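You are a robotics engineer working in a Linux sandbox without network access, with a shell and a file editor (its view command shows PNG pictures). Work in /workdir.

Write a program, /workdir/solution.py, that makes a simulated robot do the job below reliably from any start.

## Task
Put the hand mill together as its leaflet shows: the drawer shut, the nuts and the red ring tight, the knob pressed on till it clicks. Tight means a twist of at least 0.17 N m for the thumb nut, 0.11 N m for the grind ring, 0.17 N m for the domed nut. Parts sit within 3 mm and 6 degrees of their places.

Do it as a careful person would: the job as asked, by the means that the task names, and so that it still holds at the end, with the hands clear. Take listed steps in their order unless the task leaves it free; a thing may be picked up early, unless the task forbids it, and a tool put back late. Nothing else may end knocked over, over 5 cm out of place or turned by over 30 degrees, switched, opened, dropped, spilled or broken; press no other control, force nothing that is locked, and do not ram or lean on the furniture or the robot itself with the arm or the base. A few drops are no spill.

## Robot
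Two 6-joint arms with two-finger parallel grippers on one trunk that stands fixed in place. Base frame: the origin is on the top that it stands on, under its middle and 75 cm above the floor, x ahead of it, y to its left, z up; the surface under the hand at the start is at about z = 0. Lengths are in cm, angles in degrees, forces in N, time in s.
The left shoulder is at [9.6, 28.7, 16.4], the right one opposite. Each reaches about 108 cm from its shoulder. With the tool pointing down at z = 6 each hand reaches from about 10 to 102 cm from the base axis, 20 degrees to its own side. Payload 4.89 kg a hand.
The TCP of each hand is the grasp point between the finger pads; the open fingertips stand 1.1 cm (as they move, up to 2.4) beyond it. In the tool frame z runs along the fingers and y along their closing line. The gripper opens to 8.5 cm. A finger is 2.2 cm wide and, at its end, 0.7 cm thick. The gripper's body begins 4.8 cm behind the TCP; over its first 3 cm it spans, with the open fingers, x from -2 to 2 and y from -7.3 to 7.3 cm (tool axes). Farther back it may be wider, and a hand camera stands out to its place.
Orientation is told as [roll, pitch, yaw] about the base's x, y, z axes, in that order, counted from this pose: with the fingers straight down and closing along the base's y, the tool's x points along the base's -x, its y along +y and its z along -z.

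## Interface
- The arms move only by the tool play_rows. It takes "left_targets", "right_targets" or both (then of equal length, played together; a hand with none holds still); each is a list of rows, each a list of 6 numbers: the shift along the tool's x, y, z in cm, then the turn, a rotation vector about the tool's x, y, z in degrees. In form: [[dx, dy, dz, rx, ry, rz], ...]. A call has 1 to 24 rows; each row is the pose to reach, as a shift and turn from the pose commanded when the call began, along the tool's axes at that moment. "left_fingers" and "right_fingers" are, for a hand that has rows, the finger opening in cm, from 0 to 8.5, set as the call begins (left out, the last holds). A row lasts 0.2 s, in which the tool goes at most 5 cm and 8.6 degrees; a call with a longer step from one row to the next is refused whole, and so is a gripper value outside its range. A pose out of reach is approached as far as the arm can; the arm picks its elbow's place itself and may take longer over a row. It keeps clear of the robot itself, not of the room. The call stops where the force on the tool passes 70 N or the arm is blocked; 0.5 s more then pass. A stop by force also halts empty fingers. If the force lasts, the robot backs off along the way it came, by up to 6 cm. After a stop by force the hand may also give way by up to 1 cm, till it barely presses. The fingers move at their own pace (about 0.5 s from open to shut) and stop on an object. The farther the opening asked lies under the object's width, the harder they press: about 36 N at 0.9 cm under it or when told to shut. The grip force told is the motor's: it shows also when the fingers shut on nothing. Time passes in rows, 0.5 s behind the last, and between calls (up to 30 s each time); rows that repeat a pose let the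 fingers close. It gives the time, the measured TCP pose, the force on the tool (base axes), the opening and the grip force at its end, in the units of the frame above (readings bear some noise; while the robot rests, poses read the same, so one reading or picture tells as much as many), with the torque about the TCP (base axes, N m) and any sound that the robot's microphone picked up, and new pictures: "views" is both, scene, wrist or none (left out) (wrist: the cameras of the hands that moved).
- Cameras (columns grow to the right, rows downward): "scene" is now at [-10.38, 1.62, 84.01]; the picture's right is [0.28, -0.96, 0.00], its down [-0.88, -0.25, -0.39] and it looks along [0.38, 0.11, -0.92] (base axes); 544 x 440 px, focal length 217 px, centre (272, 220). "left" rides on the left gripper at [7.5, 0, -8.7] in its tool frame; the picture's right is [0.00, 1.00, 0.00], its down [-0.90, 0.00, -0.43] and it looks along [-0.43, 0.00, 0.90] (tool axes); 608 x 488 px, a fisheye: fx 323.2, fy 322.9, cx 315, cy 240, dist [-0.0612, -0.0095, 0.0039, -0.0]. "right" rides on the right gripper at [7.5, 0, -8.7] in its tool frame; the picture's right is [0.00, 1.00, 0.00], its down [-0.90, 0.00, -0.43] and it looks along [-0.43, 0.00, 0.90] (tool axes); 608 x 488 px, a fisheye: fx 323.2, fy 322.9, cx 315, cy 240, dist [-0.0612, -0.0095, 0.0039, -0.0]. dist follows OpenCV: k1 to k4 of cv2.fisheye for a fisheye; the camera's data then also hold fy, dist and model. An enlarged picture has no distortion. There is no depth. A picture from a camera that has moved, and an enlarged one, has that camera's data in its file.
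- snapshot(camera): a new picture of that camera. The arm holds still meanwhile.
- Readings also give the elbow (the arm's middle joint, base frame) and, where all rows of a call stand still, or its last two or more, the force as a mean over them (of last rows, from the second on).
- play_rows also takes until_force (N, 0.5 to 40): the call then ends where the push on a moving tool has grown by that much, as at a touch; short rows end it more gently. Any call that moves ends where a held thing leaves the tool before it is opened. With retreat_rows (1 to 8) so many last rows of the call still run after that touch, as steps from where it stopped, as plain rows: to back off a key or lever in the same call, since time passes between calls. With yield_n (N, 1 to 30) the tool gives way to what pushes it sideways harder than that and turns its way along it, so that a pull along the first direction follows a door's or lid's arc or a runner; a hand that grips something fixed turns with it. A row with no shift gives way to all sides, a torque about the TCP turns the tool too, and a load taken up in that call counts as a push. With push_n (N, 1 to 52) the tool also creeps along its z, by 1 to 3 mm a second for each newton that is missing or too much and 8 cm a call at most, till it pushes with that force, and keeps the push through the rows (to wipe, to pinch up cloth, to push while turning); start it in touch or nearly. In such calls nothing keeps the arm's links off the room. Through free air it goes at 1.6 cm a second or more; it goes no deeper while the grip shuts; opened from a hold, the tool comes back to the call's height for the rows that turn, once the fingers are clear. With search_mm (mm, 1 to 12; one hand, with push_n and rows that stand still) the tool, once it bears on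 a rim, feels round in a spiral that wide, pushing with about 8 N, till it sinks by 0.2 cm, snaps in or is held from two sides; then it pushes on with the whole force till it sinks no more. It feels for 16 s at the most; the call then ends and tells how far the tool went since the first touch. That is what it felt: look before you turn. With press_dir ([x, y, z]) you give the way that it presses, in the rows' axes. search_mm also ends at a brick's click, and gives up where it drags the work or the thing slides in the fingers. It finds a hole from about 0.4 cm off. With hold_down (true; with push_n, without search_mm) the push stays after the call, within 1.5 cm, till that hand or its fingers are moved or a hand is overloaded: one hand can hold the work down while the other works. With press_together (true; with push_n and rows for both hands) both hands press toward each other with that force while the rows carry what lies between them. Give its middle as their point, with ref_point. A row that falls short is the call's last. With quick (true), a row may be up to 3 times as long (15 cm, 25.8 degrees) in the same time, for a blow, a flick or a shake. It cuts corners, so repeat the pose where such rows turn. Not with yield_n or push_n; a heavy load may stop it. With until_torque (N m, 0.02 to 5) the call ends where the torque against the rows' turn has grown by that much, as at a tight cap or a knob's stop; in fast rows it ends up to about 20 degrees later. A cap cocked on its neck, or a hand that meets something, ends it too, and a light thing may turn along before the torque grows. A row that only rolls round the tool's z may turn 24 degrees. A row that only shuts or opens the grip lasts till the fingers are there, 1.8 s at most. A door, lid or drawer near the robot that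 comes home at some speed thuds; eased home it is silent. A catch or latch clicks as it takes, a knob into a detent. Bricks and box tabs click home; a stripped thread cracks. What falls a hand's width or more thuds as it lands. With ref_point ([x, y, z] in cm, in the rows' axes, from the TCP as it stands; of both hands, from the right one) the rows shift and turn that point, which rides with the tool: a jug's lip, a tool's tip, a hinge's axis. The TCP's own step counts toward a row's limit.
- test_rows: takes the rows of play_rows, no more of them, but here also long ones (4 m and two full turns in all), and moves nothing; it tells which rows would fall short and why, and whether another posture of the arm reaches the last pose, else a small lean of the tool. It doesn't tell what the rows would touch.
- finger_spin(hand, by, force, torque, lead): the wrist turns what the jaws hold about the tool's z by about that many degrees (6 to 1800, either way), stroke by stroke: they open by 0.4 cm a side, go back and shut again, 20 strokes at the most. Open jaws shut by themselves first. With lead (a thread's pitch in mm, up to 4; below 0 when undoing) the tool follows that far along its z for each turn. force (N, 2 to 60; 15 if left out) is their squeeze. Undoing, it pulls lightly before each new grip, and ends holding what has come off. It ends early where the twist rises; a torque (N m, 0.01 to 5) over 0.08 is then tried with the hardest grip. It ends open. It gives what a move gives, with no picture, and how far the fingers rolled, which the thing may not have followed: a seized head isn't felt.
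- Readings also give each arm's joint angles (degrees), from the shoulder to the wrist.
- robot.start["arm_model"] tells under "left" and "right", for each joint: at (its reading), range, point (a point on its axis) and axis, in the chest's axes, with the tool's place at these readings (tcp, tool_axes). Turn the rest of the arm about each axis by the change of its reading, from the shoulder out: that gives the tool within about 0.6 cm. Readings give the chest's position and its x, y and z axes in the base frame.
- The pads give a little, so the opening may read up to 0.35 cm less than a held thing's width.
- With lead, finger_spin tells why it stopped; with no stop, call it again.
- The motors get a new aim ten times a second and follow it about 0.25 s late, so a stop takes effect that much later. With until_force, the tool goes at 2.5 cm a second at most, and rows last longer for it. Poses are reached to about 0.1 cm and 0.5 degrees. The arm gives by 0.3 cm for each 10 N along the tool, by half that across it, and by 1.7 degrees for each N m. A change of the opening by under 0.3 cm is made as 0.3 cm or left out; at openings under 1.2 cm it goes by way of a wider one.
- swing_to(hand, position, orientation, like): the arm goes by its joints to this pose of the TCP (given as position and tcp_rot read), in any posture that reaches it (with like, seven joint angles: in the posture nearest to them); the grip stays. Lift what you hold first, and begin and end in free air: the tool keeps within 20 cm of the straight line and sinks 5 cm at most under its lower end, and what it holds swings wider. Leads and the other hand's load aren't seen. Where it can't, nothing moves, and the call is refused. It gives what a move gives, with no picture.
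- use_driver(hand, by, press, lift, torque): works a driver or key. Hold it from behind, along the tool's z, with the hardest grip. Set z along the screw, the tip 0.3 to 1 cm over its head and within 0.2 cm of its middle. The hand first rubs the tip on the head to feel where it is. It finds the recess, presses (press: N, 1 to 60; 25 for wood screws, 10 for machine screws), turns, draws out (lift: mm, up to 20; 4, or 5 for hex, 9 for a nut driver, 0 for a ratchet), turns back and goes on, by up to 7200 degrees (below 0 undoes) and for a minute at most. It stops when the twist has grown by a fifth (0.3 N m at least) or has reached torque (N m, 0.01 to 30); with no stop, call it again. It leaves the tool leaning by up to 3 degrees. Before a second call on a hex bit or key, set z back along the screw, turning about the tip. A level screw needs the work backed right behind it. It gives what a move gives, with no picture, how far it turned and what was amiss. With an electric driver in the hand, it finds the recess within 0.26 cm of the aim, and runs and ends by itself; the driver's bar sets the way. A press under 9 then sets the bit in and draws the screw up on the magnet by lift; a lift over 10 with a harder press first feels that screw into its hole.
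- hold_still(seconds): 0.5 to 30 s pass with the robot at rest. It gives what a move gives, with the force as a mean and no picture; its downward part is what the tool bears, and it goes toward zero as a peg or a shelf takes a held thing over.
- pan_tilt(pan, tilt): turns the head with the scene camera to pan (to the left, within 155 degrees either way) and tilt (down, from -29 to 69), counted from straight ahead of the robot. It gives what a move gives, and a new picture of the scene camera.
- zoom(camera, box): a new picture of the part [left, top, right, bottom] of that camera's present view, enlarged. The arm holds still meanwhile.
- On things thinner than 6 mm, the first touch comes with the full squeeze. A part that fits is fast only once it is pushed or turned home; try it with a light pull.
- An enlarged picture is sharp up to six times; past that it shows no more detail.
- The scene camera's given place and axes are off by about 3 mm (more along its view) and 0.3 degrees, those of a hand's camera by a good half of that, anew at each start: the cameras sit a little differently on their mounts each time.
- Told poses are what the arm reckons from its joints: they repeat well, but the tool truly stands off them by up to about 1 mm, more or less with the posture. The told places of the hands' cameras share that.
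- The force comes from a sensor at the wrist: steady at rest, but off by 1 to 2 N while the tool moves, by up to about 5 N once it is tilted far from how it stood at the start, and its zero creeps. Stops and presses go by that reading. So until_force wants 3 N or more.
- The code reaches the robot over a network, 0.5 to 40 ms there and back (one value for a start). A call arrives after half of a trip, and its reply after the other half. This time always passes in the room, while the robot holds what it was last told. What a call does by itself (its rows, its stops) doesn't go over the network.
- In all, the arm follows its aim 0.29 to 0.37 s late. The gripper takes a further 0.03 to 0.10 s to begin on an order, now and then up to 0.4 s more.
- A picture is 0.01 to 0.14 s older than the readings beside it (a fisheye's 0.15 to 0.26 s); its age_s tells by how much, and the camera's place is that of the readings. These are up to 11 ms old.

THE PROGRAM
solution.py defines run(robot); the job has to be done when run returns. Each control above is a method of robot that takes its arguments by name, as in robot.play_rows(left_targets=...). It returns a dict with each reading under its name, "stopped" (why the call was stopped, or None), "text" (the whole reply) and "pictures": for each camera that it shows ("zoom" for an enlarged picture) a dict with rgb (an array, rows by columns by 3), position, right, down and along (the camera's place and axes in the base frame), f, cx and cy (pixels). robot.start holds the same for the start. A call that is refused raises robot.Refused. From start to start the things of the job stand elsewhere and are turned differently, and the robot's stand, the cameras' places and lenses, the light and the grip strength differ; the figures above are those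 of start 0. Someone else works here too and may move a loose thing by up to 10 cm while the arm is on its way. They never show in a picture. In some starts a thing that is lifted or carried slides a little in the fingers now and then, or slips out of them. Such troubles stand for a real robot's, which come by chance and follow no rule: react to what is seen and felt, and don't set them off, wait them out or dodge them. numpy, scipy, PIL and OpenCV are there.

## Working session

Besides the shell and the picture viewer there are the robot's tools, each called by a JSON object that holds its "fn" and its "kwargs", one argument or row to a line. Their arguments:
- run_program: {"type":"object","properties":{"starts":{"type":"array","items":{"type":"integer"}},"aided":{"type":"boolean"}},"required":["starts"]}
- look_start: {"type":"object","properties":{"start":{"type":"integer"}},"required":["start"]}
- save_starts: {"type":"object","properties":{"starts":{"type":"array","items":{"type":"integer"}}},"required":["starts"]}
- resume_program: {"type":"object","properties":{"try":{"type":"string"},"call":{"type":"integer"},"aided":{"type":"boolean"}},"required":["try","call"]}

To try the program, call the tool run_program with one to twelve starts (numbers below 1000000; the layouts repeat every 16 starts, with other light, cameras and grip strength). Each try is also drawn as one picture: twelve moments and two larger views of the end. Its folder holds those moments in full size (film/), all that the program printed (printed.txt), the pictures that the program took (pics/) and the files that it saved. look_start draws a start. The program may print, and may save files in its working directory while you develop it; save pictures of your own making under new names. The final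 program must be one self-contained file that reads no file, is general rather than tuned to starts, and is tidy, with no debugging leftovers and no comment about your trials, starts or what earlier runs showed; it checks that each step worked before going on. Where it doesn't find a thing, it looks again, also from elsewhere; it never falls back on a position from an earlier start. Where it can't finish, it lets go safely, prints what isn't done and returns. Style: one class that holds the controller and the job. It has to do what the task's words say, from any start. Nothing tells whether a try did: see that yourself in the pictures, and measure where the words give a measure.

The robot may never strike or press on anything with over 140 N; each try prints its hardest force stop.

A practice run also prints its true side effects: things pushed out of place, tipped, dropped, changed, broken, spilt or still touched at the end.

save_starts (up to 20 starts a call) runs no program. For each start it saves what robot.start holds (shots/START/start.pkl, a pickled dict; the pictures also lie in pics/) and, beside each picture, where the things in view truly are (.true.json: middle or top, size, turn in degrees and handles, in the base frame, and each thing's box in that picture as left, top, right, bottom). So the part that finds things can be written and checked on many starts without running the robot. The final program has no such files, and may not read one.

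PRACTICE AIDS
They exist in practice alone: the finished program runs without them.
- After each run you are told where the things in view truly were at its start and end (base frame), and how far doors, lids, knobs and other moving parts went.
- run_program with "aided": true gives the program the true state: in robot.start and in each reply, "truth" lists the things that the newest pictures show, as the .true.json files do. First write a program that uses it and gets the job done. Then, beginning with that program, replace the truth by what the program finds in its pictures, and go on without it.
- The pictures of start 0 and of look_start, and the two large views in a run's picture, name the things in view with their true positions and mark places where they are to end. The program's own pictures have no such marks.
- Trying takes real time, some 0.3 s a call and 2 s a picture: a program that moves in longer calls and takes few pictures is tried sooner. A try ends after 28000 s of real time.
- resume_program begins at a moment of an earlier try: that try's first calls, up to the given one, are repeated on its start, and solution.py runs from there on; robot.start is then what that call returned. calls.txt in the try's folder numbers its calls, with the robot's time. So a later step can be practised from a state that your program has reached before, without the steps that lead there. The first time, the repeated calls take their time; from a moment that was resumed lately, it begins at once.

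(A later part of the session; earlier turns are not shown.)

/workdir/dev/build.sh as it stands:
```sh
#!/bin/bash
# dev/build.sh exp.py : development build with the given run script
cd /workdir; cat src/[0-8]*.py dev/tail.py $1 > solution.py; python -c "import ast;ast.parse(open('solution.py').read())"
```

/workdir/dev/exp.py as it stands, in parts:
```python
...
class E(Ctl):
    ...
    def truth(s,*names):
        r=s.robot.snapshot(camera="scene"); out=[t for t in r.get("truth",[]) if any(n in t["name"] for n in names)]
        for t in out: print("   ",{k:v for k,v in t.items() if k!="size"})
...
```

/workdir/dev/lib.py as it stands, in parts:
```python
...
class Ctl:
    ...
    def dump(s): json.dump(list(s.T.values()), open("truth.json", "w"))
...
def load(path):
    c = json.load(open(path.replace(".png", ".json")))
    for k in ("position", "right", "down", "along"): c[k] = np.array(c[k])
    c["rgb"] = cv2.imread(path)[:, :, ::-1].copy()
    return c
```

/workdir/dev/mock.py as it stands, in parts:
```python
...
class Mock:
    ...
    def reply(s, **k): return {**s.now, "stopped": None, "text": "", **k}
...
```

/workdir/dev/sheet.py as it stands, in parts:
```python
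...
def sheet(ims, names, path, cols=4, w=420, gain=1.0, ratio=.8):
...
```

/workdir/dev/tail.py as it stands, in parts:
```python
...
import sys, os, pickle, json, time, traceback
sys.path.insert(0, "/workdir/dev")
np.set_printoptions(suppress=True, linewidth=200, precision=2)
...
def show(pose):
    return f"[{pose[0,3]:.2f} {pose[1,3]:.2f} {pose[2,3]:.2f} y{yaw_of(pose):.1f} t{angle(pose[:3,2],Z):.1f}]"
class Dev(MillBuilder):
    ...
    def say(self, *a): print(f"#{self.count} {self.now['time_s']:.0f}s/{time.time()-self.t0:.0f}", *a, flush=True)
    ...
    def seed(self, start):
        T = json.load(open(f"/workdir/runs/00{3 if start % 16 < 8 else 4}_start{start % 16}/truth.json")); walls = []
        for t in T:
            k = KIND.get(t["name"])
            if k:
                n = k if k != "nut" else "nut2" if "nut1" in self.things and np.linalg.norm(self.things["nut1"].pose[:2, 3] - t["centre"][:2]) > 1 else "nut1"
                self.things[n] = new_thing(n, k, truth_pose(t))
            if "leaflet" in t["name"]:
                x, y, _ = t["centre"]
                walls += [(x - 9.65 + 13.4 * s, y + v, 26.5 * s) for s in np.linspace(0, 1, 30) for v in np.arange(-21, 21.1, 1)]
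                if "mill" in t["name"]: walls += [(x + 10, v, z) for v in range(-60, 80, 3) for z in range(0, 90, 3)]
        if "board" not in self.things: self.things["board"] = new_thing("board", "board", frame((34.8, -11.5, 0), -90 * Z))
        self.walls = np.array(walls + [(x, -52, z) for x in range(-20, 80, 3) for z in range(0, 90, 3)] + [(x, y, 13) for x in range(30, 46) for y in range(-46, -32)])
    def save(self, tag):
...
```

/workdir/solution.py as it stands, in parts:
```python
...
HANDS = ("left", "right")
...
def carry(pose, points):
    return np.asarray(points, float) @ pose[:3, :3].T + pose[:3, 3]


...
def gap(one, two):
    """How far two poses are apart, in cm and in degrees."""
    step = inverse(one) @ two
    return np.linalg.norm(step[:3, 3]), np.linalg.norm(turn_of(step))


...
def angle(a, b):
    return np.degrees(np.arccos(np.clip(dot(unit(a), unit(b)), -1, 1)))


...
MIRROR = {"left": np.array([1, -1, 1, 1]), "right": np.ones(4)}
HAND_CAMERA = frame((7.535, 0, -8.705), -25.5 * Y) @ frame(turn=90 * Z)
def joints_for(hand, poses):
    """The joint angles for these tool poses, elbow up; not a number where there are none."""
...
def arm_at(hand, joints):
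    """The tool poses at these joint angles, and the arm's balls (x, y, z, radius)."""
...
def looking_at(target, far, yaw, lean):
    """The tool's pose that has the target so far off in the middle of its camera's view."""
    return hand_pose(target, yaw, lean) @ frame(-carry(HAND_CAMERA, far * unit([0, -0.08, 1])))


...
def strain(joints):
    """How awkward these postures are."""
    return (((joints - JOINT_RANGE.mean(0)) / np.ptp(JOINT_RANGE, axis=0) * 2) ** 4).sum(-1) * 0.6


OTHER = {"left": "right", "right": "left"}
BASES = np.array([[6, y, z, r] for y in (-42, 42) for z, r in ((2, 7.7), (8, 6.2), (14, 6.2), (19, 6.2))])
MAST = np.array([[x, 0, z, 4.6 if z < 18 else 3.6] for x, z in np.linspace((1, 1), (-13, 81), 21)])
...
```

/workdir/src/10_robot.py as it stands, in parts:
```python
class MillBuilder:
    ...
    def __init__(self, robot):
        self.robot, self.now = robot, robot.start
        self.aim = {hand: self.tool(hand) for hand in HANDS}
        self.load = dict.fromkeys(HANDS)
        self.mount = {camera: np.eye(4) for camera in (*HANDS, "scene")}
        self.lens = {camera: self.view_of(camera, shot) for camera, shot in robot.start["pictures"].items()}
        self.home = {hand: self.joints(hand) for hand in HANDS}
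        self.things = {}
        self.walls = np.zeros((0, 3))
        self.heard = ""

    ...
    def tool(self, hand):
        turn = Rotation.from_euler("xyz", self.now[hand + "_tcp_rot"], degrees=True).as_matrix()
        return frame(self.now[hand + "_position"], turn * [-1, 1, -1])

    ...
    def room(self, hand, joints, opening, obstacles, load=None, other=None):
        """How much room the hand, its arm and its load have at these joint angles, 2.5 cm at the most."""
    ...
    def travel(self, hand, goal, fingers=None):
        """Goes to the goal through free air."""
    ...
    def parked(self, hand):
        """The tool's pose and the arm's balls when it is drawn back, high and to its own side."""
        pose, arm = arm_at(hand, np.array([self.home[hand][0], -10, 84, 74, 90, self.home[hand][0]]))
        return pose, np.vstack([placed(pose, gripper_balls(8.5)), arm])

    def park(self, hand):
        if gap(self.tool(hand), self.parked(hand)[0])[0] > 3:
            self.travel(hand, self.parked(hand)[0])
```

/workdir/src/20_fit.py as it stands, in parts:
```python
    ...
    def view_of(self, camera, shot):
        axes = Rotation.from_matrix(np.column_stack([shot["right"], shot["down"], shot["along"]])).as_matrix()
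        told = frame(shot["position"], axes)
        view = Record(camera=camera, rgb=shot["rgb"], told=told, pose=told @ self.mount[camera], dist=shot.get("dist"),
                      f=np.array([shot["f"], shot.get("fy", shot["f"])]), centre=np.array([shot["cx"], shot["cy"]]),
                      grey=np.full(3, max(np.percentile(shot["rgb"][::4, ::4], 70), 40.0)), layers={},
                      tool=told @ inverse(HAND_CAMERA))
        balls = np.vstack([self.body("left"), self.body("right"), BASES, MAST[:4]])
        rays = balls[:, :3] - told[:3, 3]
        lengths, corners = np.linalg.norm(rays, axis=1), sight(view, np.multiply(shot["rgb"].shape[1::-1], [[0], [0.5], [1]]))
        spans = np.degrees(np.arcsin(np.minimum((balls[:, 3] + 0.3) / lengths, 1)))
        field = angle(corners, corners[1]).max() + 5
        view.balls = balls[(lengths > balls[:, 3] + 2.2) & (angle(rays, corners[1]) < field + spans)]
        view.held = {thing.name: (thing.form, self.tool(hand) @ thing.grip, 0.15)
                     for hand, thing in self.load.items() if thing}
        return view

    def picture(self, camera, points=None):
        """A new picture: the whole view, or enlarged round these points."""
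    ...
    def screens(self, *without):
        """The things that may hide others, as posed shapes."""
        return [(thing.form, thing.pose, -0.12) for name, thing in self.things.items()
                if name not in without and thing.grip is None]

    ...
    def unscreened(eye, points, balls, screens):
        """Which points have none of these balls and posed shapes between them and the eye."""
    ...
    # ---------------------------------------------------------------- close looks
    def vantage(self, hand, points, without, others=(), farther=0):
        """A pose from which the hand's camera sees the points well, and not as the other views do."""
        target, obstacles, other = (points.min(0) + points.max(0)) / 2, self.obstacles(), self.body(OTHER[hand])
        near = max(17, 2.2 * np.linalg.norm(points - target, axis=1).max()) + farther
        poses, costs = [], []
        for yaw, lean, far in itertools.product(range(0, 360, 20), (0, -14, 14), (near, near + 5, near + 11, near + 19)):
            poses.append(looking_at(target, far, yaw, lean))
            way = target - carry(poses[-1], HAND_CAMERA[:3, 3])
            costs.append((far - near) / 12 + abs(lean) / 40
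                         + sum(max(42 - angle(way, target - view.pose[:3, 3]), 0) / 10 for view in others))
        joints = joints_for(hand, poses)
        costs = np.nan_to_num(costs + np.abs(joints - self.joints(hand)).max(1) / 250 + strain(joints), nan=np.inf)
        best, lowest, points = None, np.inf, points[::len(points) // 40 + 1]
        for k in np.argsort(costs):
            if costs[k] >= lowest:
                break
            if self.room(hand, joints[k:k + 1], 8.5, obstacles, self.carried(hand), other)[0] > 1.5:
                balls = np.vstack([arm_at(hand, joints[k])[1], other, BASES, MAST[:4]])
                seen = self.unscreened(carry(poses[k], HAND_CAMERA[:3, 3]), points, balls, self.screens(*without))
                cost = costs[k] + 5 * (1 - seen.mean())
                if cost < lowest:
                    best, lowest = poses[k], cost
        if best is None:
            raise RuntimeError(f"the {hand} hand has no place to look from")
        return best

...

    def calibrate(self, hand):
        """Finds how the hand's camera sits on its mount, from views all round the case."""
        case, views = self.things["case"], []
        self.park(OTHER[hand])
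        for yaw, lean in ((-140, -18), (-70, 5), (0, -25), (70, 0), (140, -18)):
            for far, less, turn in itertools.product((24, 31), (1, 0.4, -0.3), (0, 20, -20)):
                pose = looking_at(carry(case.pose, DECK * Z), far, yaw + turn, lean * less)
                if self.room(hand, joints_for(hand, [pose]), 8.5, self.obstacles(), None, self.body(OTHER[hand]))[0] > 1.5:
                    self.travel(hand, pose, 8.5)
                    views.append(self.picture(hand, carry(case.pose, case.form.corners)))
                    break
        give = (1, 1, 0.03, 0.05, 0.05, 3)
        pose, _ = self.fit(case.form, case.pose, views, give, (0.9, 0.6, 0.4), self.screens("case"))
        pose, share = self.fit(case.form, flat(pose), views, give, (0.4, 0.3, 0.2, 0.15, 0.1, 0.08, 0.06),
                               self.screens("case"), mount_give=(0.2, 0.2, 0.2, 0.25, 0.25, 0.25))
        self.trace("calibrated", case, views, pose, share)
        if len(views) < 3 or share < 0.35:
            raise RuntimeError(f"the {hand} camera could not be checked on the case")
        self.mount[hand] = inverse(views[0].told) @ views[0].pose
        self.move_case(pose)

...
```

```bash
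cd /workdir; python - <<'E'
import json,pickle,numpy as np
names=set()
for s in range(16):
    T=json.load(open(f"runs/00{3 if s<8 else 4}_start{s}/truth.json")); st=pickle.load(open(f"shots/{s}/start.pkl","rb"))
    names|={t['name'] for t in T}
    mill=[t for t in T if any(k in t['name'] for k in ('mill','burr','nut','ring','knob','hopper','bridge','drawer')) and 'leaflet' not in t['name'] and 'tap' not in t['name']]
    ys=[t['centre'][1] for t in mill]; xs=[t['centre'][0] for t in mill]
    lo=min(mill,key=lambda t:t['centre'][1])
    print(s,len(mill),'x',min(xs),max(xs),'y',min(ys),max(ys),lo['name'],lo['centre'][:2],[(t['name'][:9],t['centre'][:2]) for t in T if 'leaflet' in t['name']],np.round(st['left_position']),np.round(st['right_position']),st['left_joint angles'][0],st['right_joint angles'][0],st['head pan, tilt'])
print(names)
E
```

```text
0 15 x 12.6 51.6 y -26.1 36.1 crank knob [28.8, -26.1] [('dispenser', [64.2, -50.0]), ('hand mill', [64.2, 13.0])] [58. 42. 30.] [ 65. -28.  31.] -15.1 0.4 [16.1, 66.8]
1 15 x 21.6 51.1 y -28.7 48.3 spring collar [37.1, -28.7] [('hand mill', [64.2, 18.0])] [58. 36. 30.] [56. -6. 29.] -8.4 23.2 [16.7, 60.4]
2 15 x 19.1 50.9 y -24.8 48.8 mill crank [38.1, -24.8] [('hand mill', [64.8, 18.2])] [48. 49. 35.] [56.  1. 32.] -27.9 29.2 [13.7, 62.3]
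3 15 x 18.6 49.2 y -27.6 43.2 thumb nut [25.8, -27.6] [('hand mill', [64.1, 19.9])] [44. 35. 38.] [47. -9. 37.] -10.4 24.3 [13.7, 61.5]
4 16 x 19.6 50.1 y -21.8 48.6 mill crank [45.9, -21.8] [] [58. 40. 33.] [47. -3. 29.] -12.8 29.5 [11.3, 60.6]
5 16 x 6.9 48.8 y -29.3 43.1 mill crank [36.5, -29.3] [] [52. 43. 36.] [ 46. -11.  37.] -17.7 22.1 [9.5, 65.9]
6 15 x 18.9 51.5 y -25.7 40.3 spring collar [51.5, -25.7] [] [52. 46. 29.] [47. -8. 37.] -21.9 24.8 [14.7, 62.0]
7 16 x 12.7 49.9 y -25.3 44.2 crank knob [29.4, -25.3] [] [56. 47. 36.] [39.  2. 33.] -20.8 39.4 [12.8, 61.8]
8 15 x 17.6 47.8 y -28.6 47.9 thumb nut [30.3, -28.6] [('hand mill', [64.3, 6.8]), ('dispenser', [64.2, -50.0])] [51. 38. 28.] [39. -0. 37.] -11.8 37.3 [7.6, 63.4]
9 15 x 15.4 50.2 y -26.5 40.5 thumb nut [17.8, -26.5] [('hand mill', [65.1, 11.6]), ('dispenser', [64.2, -50.0])] [41. 58. 36.] [56. -1. 32.] -44.1 27.3 [17.0, 63.9]
10 15 x 15.0 51.0 y -21.9 46.1 mill spindle [38.7, -21.9] [('hand mill', [64.2, 13.0]), ('dispenser', [64.2, -50.0])] [62. 44. 27.] [56. -1. 32.] -16.2 27.0 [7.1, 63.2]
11 15 x -0.4 42.0 y -29.5 33.7 mill spring [24.1, -29.5] [('hand mill', [54.4, 9.4]), ('dispenser', [54.2, -50.0])] [51. 41. 32.] [ 55. -13.  27.] -16.4 17.3 [6.9, 66.2]
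12 18 x 11.1 48.0 y -4.2 61.5 crank knob [24.9, -4.2] [('hand mill', [64.1, 33.9]), ('dispenser', [64.2, -30.0])] [65. 28. 27.] [39.  0. 38.] 0.4 37.6 [32.2, 60.0]
13 15 x 15.0 50.2 y -29.4 40.6 thumb nut [38.4, -29.4] [('hand mill', [64.2, 12.9]), ('dispenser', [64.2, -50.0])] [41. 47. 31.] [47. -2. 30.] -30.7 30.7 [3.1, 62.4]
14 15 x 19.9 53.9 y -20.8 49.9 crank knob [45.4, -20.8] [('hand mill', [63.2, 21.0]), ('dispenser', [64.2, -45.0])] [51. 52. 38.] [56. -7. 35.] -29.8 22.8 [14.8, 56.0]
15 15 x 21.0 57.7 y -23.2 44.6 crank knob [32.8, -23.2] [('hand mill', [64.2, 13.0]), ('dispenser', [64.2, -50.0])] [50. 25. 35.] [ 59. -20.  33.] 4.3 9.5 [8.0, 63.2]
{'grounds drawer', 'ring burr', 'pizza box lid flap', 'bearing bridge', 'mill parts board', 'pizza box right back ear', 'dispenser tap leaflet', 'mill crank', 'mill case', 'mill spring', 'hand mill leaflet', 'domed nut', 'grind ring', 'crank knob', 'spring collar', 'bean hopper', 'thumb nut', 'mill spindle', 'cone burr'}
```

```bash
cd /workdir; python - <<'E'
import sys; sys.path.insert(0,'dev')
from sheet import sheet
import cv2
ims=[cv2.imread(f"runs/00{3 if s<8 else 4}_start{s}/pics/001_scene.png")[:,:,::-1][60:330,90:460] for s in (1,5,7,11,12,15)]
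sheet(ims,(1,5,7,11,12,15),"pics/a.png",cols=3,w=600,ratio=.73)
E
```

```text
(no output)
```

View /workdir/pics/a.png

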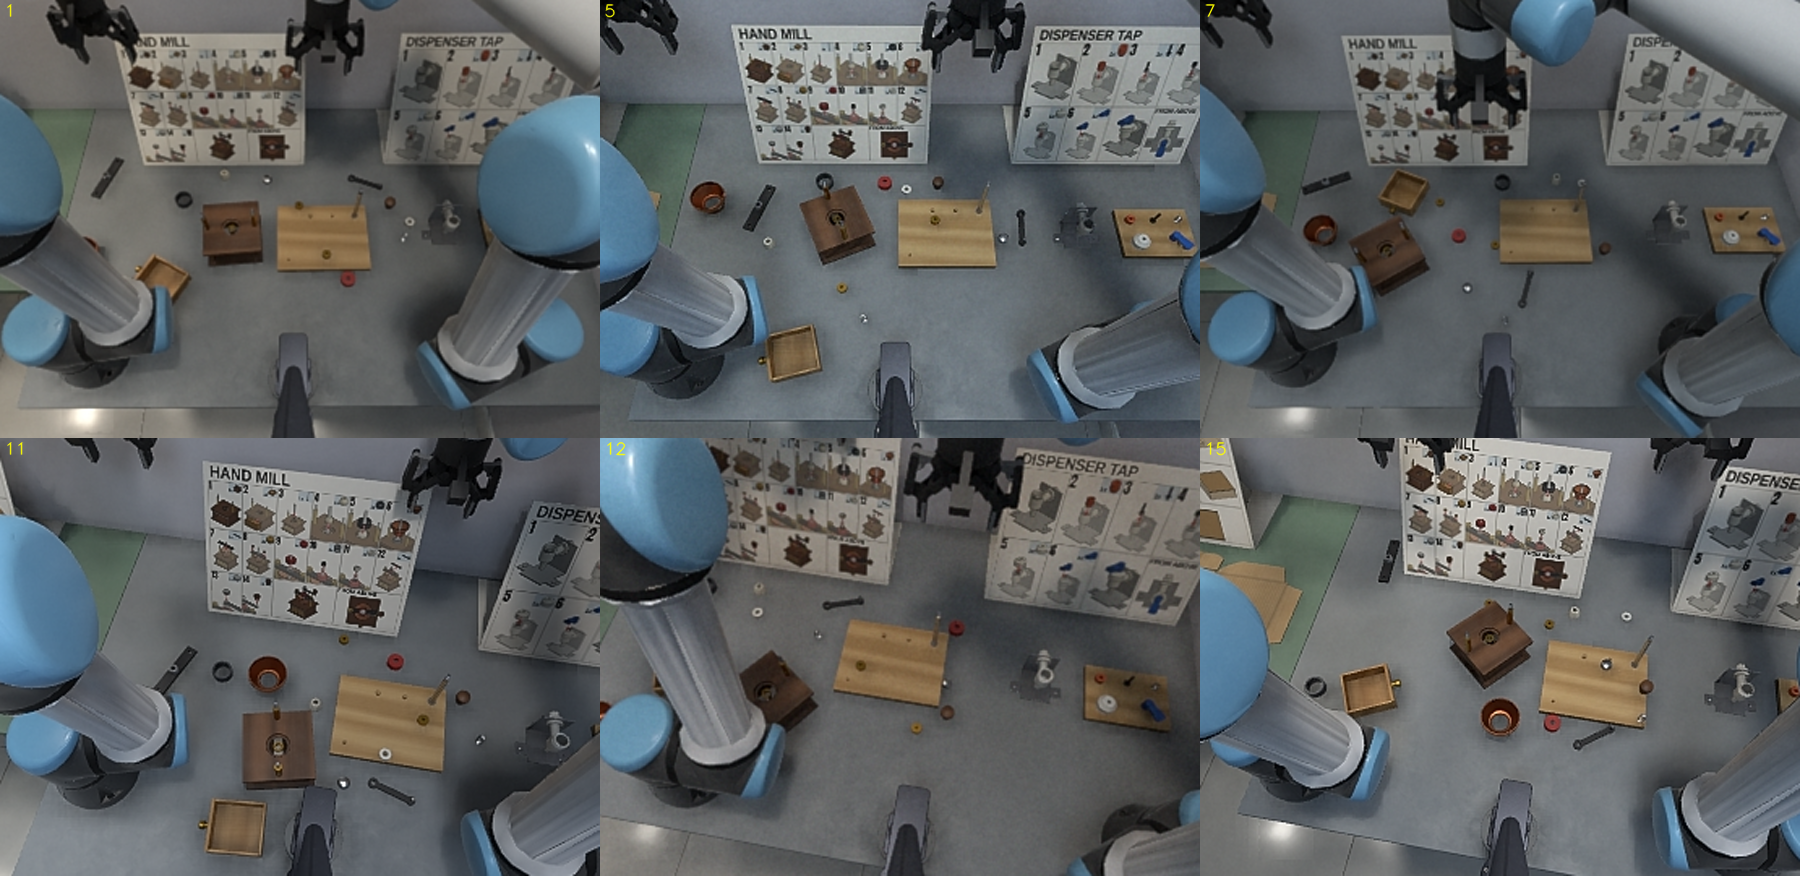

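```bash
cd /workdir
python - <<'E'
s=open("src/20_fit.py").read()
a=s.index("    def vantage(self"); e=s.index("    def calibrate(self")
new='''    def vantage(self, points, near, without=(), others=(), hands=HANDS):
        """A hand and a pose from which its camera sees the points well, and not as the other views do."""
        target, obstacles = (points.min(0) + points.max(0)) / 2, self.obstacles()
        options, points = [], points[::len(points) // 40 + 1]
        for hand in hands:
            poses, costs = [], []
            for yaw, lean, more in itertools.product(range(0, 360, 20), (0, -14, 14), (0, 5, 11, 19)):
                poses.append(looking_at(target, near + more, yaw, lean))
                way = target - carry(poses[-1], HAND_CAMERA[:3, 3])
                costs.append(more / 12 + abs(lean) / 40 + 0.3 * self.is_parked(hand) + max(target[1] * MIRROR[hand][1], 0) / 80
                             + sum(max(42 - angle(way, target - view.pose[:3, 3]), 0) / 10 for view in others))
            joints = joints_for(hand, poses)
            costs += np.abs(joints - self.joints(hand)).max(1) / 250 + strain(joints)
            options += [(cost, hand, pose, row) for cost, pose, row in zip(costs, poses, joints) if np.isfinite(cost)]
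        best, lowest = None, np.inf
        for cost, hand, pose, joints in sorted(options, key=lambda option: option[0]):
            if cost >= lowest:
                break
            other = self.parked(OTHER[hand])[1]
            if self.room(hand, joints[None], 8.5, obstacles, None, other)[0] > 1.5:
                balls = np.vstack([arm_at(hand, joints)[1], other, BASES, MAST[:4]])
                cost += 5 * (1 - self.unscreened(carry(pose, HAND_CAMERA[:3, 3]), points, balls, self.screens(*without)).mean())
                if cost < lowest:
                    best, lowest = (hand, pose), cost
        if best is None:
            raise RuntimeError("there is no place to look from")
        return best

    def look(self, points, near, without=(), others=(), hands=HANDS):
        """An enlarged picture of the points by one of the hands."""
        hand, pose = self.vantage(points, near, without, others, hands)
        self.park(OTHER[hand])
        self.travel(hand, pose, 8.5)
        return self.picture(hand, points)

'''
s=s[:a]+new+s[e:]
open("src/20_fit.py","w").write(s)
s=open("src/10_robot.py").read()
s=s.replace('''    def park(self, hand):
        if gap(self.tool(hand), self.parked(hand)[0])[0] > 3:
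''','''    def is_parked(self, hand):
        return gap(self.tool(hand), self.parked(hand)[0])[0] < 3

    def park(self, hand):
        if not self.is_parked(hand):
''')
s=s.replace('''np.array([self.home[hand][0], -10, 84, 74, 90, self.home[hand][0]]))''','''np.array([self.rest[hand], -10, 84, 74, 90, self.rest[hand]]))''')
s=s.replace('''        self.home = {hand: self.joints(hand) for hand in HANDS}
''','''        self.rest = {hand: min(self.joints(hand)[0], 0) for hand in HANDS}
''')
open("src/10_robot.py","w").write(s)
s=open("dev/tail.py").read()
s=s.replace('''        if "board" not in self.things''','''        if not any(t["name"] == "hand mill leaflet" for t in T): walls += [(54.55 + 13.4 * s, v, 26.5 * s) for s in np.linspace(0, 1, 30) for v in np.arange(-70, 42, 1)] + [(74, v, z) for v in range(-60, 80, 3) for z in range(0, 90, 3)]
        if "board" not in self.things''')
s=s.replace("[(x, y, 13) for x in range(30, 46) for y in range(-46, -32)]","[(x, y, 12.5) for x in range(20, 50) for y in min(t.pose[1, 3] for t in self.things.values()) - np.arange(6.5, 20)]")
s=s.replace("(x, -52, z) for x in range(-20, 80, 3)","(x, -54, z) for x in range(-20, 80, 3)")
open("dev/tail.py","w").write(s)
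E
cat > dev/e5.py <<'E'
def which(robot):
    T = [t for t in robot.start["truth"] if t["name"] == "mill spindle" or t["name"] == "grind ring"]
    for s in range(16):
        if np.abs(np.array(pickle.load(open(f"/workdir/shots/{s}/start.pkl", "rb"))["left_position"]) - robot.start["left_position"]).max() < 1.0 and np.abs(np.array(pickle.load(open(f"/workdir/shots/{s}/start.pkl", "rb"))["right_position"]) - robot.start["right_position"]).max() < 1.0: return s
    for s in range(16):
        U = json.load(open(f"/workdir/runs/00{3 if s < 8 else 4}_start{s}/truth.json"))
        if T and all(any(u["name"] == t["name"] and np.abs(np.subtract(u["centre"], t["centre"])).max() < .25 for u in U) for t in T): return s
def survey_data(b, s):
    out = {"start": list(b.lens.values())}; b.lens = {k: Record(**vars(v)) for k, v in b.lens.items()}
    for h in HANDS: b.park(h)
    b.lens["scene"] = b.view_of("scene", b.call("pan_tilt", pan=15, tilt=66)["pictures"]["scene"]); out["wide"] = [b.lens["scene"]] + [b.picture(h) for h in HANDS]
    foot = 44.6 if s == 11 else 54.6; by = b.things["board"].pose[1, 3]
    tiles = [np.array([(foot + x + i, by + y + j, 1) for i in np.linspace(-14.5, 14.5, 6) for j in np.linspace(-16, 16, 6)]) for x, y in ((-37.5, -9), (-8.5, -9), (-8.5, 22.5), (-8.5, 54), (-37.5, 54), (-37.5, 22.5))]
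    out["scene"] = [b.picture("scene", t) for t in tiles]; out["hand"] = []
    for t in tiles:
        out["hand"].append(b.look(t, 36, others=out["scene"][:1])); b.say(out["hand"][-1].camera, show(out["hand"][-1].tool))
    return out
def run(robot):
    b = Dev(robot); s = which(robot); b.seed(s); b.T = {}
    call = b.call
    def noting(control, **a):
        r = call(control, **a)
        for t in r.get("truth", []): b.T[t["name"], tuple(np.round(t["centre"]))] = t
        return r
    b.call = noting
    out = survey_data(b, s); out["truth"] = list(b.T.values()); out["layout"] = s
    pickle.dump(out, open("survey.pkl", "wb")); print("\n" * 3000, "layout", s)
E
dev/build.sh dev/e5.py
cat >> dev/mock.py <<'E'
    def shot(s, camera):
        p = dict(s.start["pictures"][camera])
        if camera != "scene":
            P = s.pose[camera] @ s.ns["HAND_CAMERA"]; p.update(right=P[:3, 0], down=P[:3, 1], along=P[:3, 2], position=P[:3, 3])
        return p
    def snapshot(s, camera): return s.reply(pictures={camera: s.shot(camera)})
    def zoom(s, camera, box): return s.reply(pictures={"zoom": s.shot(camera)})
    def pan_tilt(s, pan, tilt): return s.snapshot("scene")
E
cat > /tmp/t.py <<'E'
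import sys; sys.path.insert(0,"/workdir/dev")
exec(open("/workdir/solution.py").read())
from mock import Mock
for s in range(16):
    m=Mock(globals(),s); b=Dev(m); b.seed(s); L=[]; b.say=lambda *a:L.append(a[0][0]+a[1])
    try: survey_data(b,s); print(s,round(b.now["time_s"]),*[l[:1]+str([round(float(x.strip("y[]t"))) for x in l[1:].split()]).replace(" ","") for l in L])
    except RuntimeError as e: print(s,L,e,traceback.format_exc()[-600:])
E
time python /tmp/t.py
```

```text
0 65 l[26,-13,24,40,166] r[45,-26,26,-100,180] r[49,6,26,-60,180] l[43,47,26,120,180] l[28,39,24,-20,166] r[22,9,26,-20,180]
1 57 l[22,-20,26,0,180] r[45,-26,26,-100,180] r[49,6,26,-60,180] l[43,47,26,120,180] r[26,35,24,-40,166] r[22,11,26,0,180]
2 64 l[22,-20,26,0,180] r[45,-26,26,-100,180] r[49,6,26,-60,180] l[43,47,26,120,180] l[28,39,24,-20,166] r[28,7,24,-20,166]
3 54 l[22,-20,26,0,180] r[45,-26,26,-100,180] r[49,6,26,-60,180] l[43,47,26,120,180] r[26,35,24,-40,166] r[22,9,26,-20,180]
4 44 l[26,-8,24,40,166] l[49,-11,26,60,180] l[47,21,26,80,180] l[43,52,26,120,180] l[28,44,24,-20,166] r[28,12,24,-20,166]
5 60 l[22,-20,26,0,180] r[45,-26,26,-100,180] r[50,8,26,-40,180] l[43,47,26,120,180] l[28,39,24,-20,166] l[21,14,26,40,180]
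6 58 l[22,-20,26,0,180] r[45,-26,26,-100,180] r[50,8,26,-40,180] l[43,47,26,120,180] l[26,35,24,-40,166] r[26,4,24,-40,166]
7 65 l[22,-20,26,0,180] r[45,-26,26,-100,180] l[47,16,26,80,180] l[43,47,26,120,180] l[28,39,24,-20,166] r[28,7,24,-20,166]
8 55 l[22,-20,26,0,180] r[45,-26,26,-100,180] r[49,6,26,-60,180] l[43,47,26,120,180] r[26,35,24,-40,166] r[22,11,26,0,180]
9 69 l[22,-20,26,0,180] r[45,-26,26,-100,180] r[50,8,26,-40,180] l[43,47,26,120,180] l[28,39,24,-20,166] r[22,11,26,0,180]
10 62 l[22,-20,26,0,180] r[45,-26,26,-100,180] r[50,8,26,-40,180] l[43,47,26,120,180] l[28,39,24,-20,166] l[21,14,26,40,180]
11 36 l[18,-17,24,20,166] l[39,-16,26,60,180] l[37,16,26,80,180] l[33,47,26,120,180] r[20,38,28,-20,166] r[18,7,24,-20,166]
12 28 l[23,9,24,60,166] l[49,4,26,60,180] l[45,36,26,100,180] l[52,53,24,-60,166] l[34,48,39,-40,166] l[26,24,24,-40,166]
13 67 l[22,-20,26,0,180] r[45,-26,26,-100,180] r[50,8,26,-40,180] l[43,47,26,120,180] l[28,39,24,-20,166] r[22,11,26,0,180]
14 65 l[22,-20,26,0,180] r[45,-26,26,-100,180] r[49,6,26,-60,180] l[43,47,26,120,180] l[28,39,24,-20,166] r[26,4,24,-40,166]
15 66 l[22,-20,26,0,180] r[45,-26,26,-100,180] r[49,6,26,-60,180] l[43,47,26,120,180] l[26,35,24,-40,166] r[26,4,24,-40,166]
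real	0m55.374s
user	0m54.830s
sys	0m0.428s
```

```bash
cd /workdir; ls; wc -l src/*.py dev/*.py
```

```text
dev
pics
runs
shots
solution.py
src
start0
   232 src/00_head.py
   116 src/03_arm.py
    91 src/05_things.py
   166 src/10_robot.py
   199 src/20_fit.py
    85 src/40_grip.py
    84 src/50_mount.py
    22 dev/common.py
     7 dev/dbg.py
    33 dev/dims.py
    29 dev/e1.py
    17 dev/e2.py
     7 dev/e3.py
     9 dev/e4.py
    27 dev/e5.py
    23 dev/exp.py
    71 dev/lib.py
    37 dev/mock.py
    12 dev/off.py
    28 dev/sheet.py
    48 dev/t0.py
    25 dev/t1.py
    47 dev/t2.py
    21 dev/t3.py
     5 dev/t4.py
    11 dev/t5.py
    19 dev/t6.py
    29 dev/t7.py
    72 dev/tail.py
    88 dev/vis0.py
  1660 total
```

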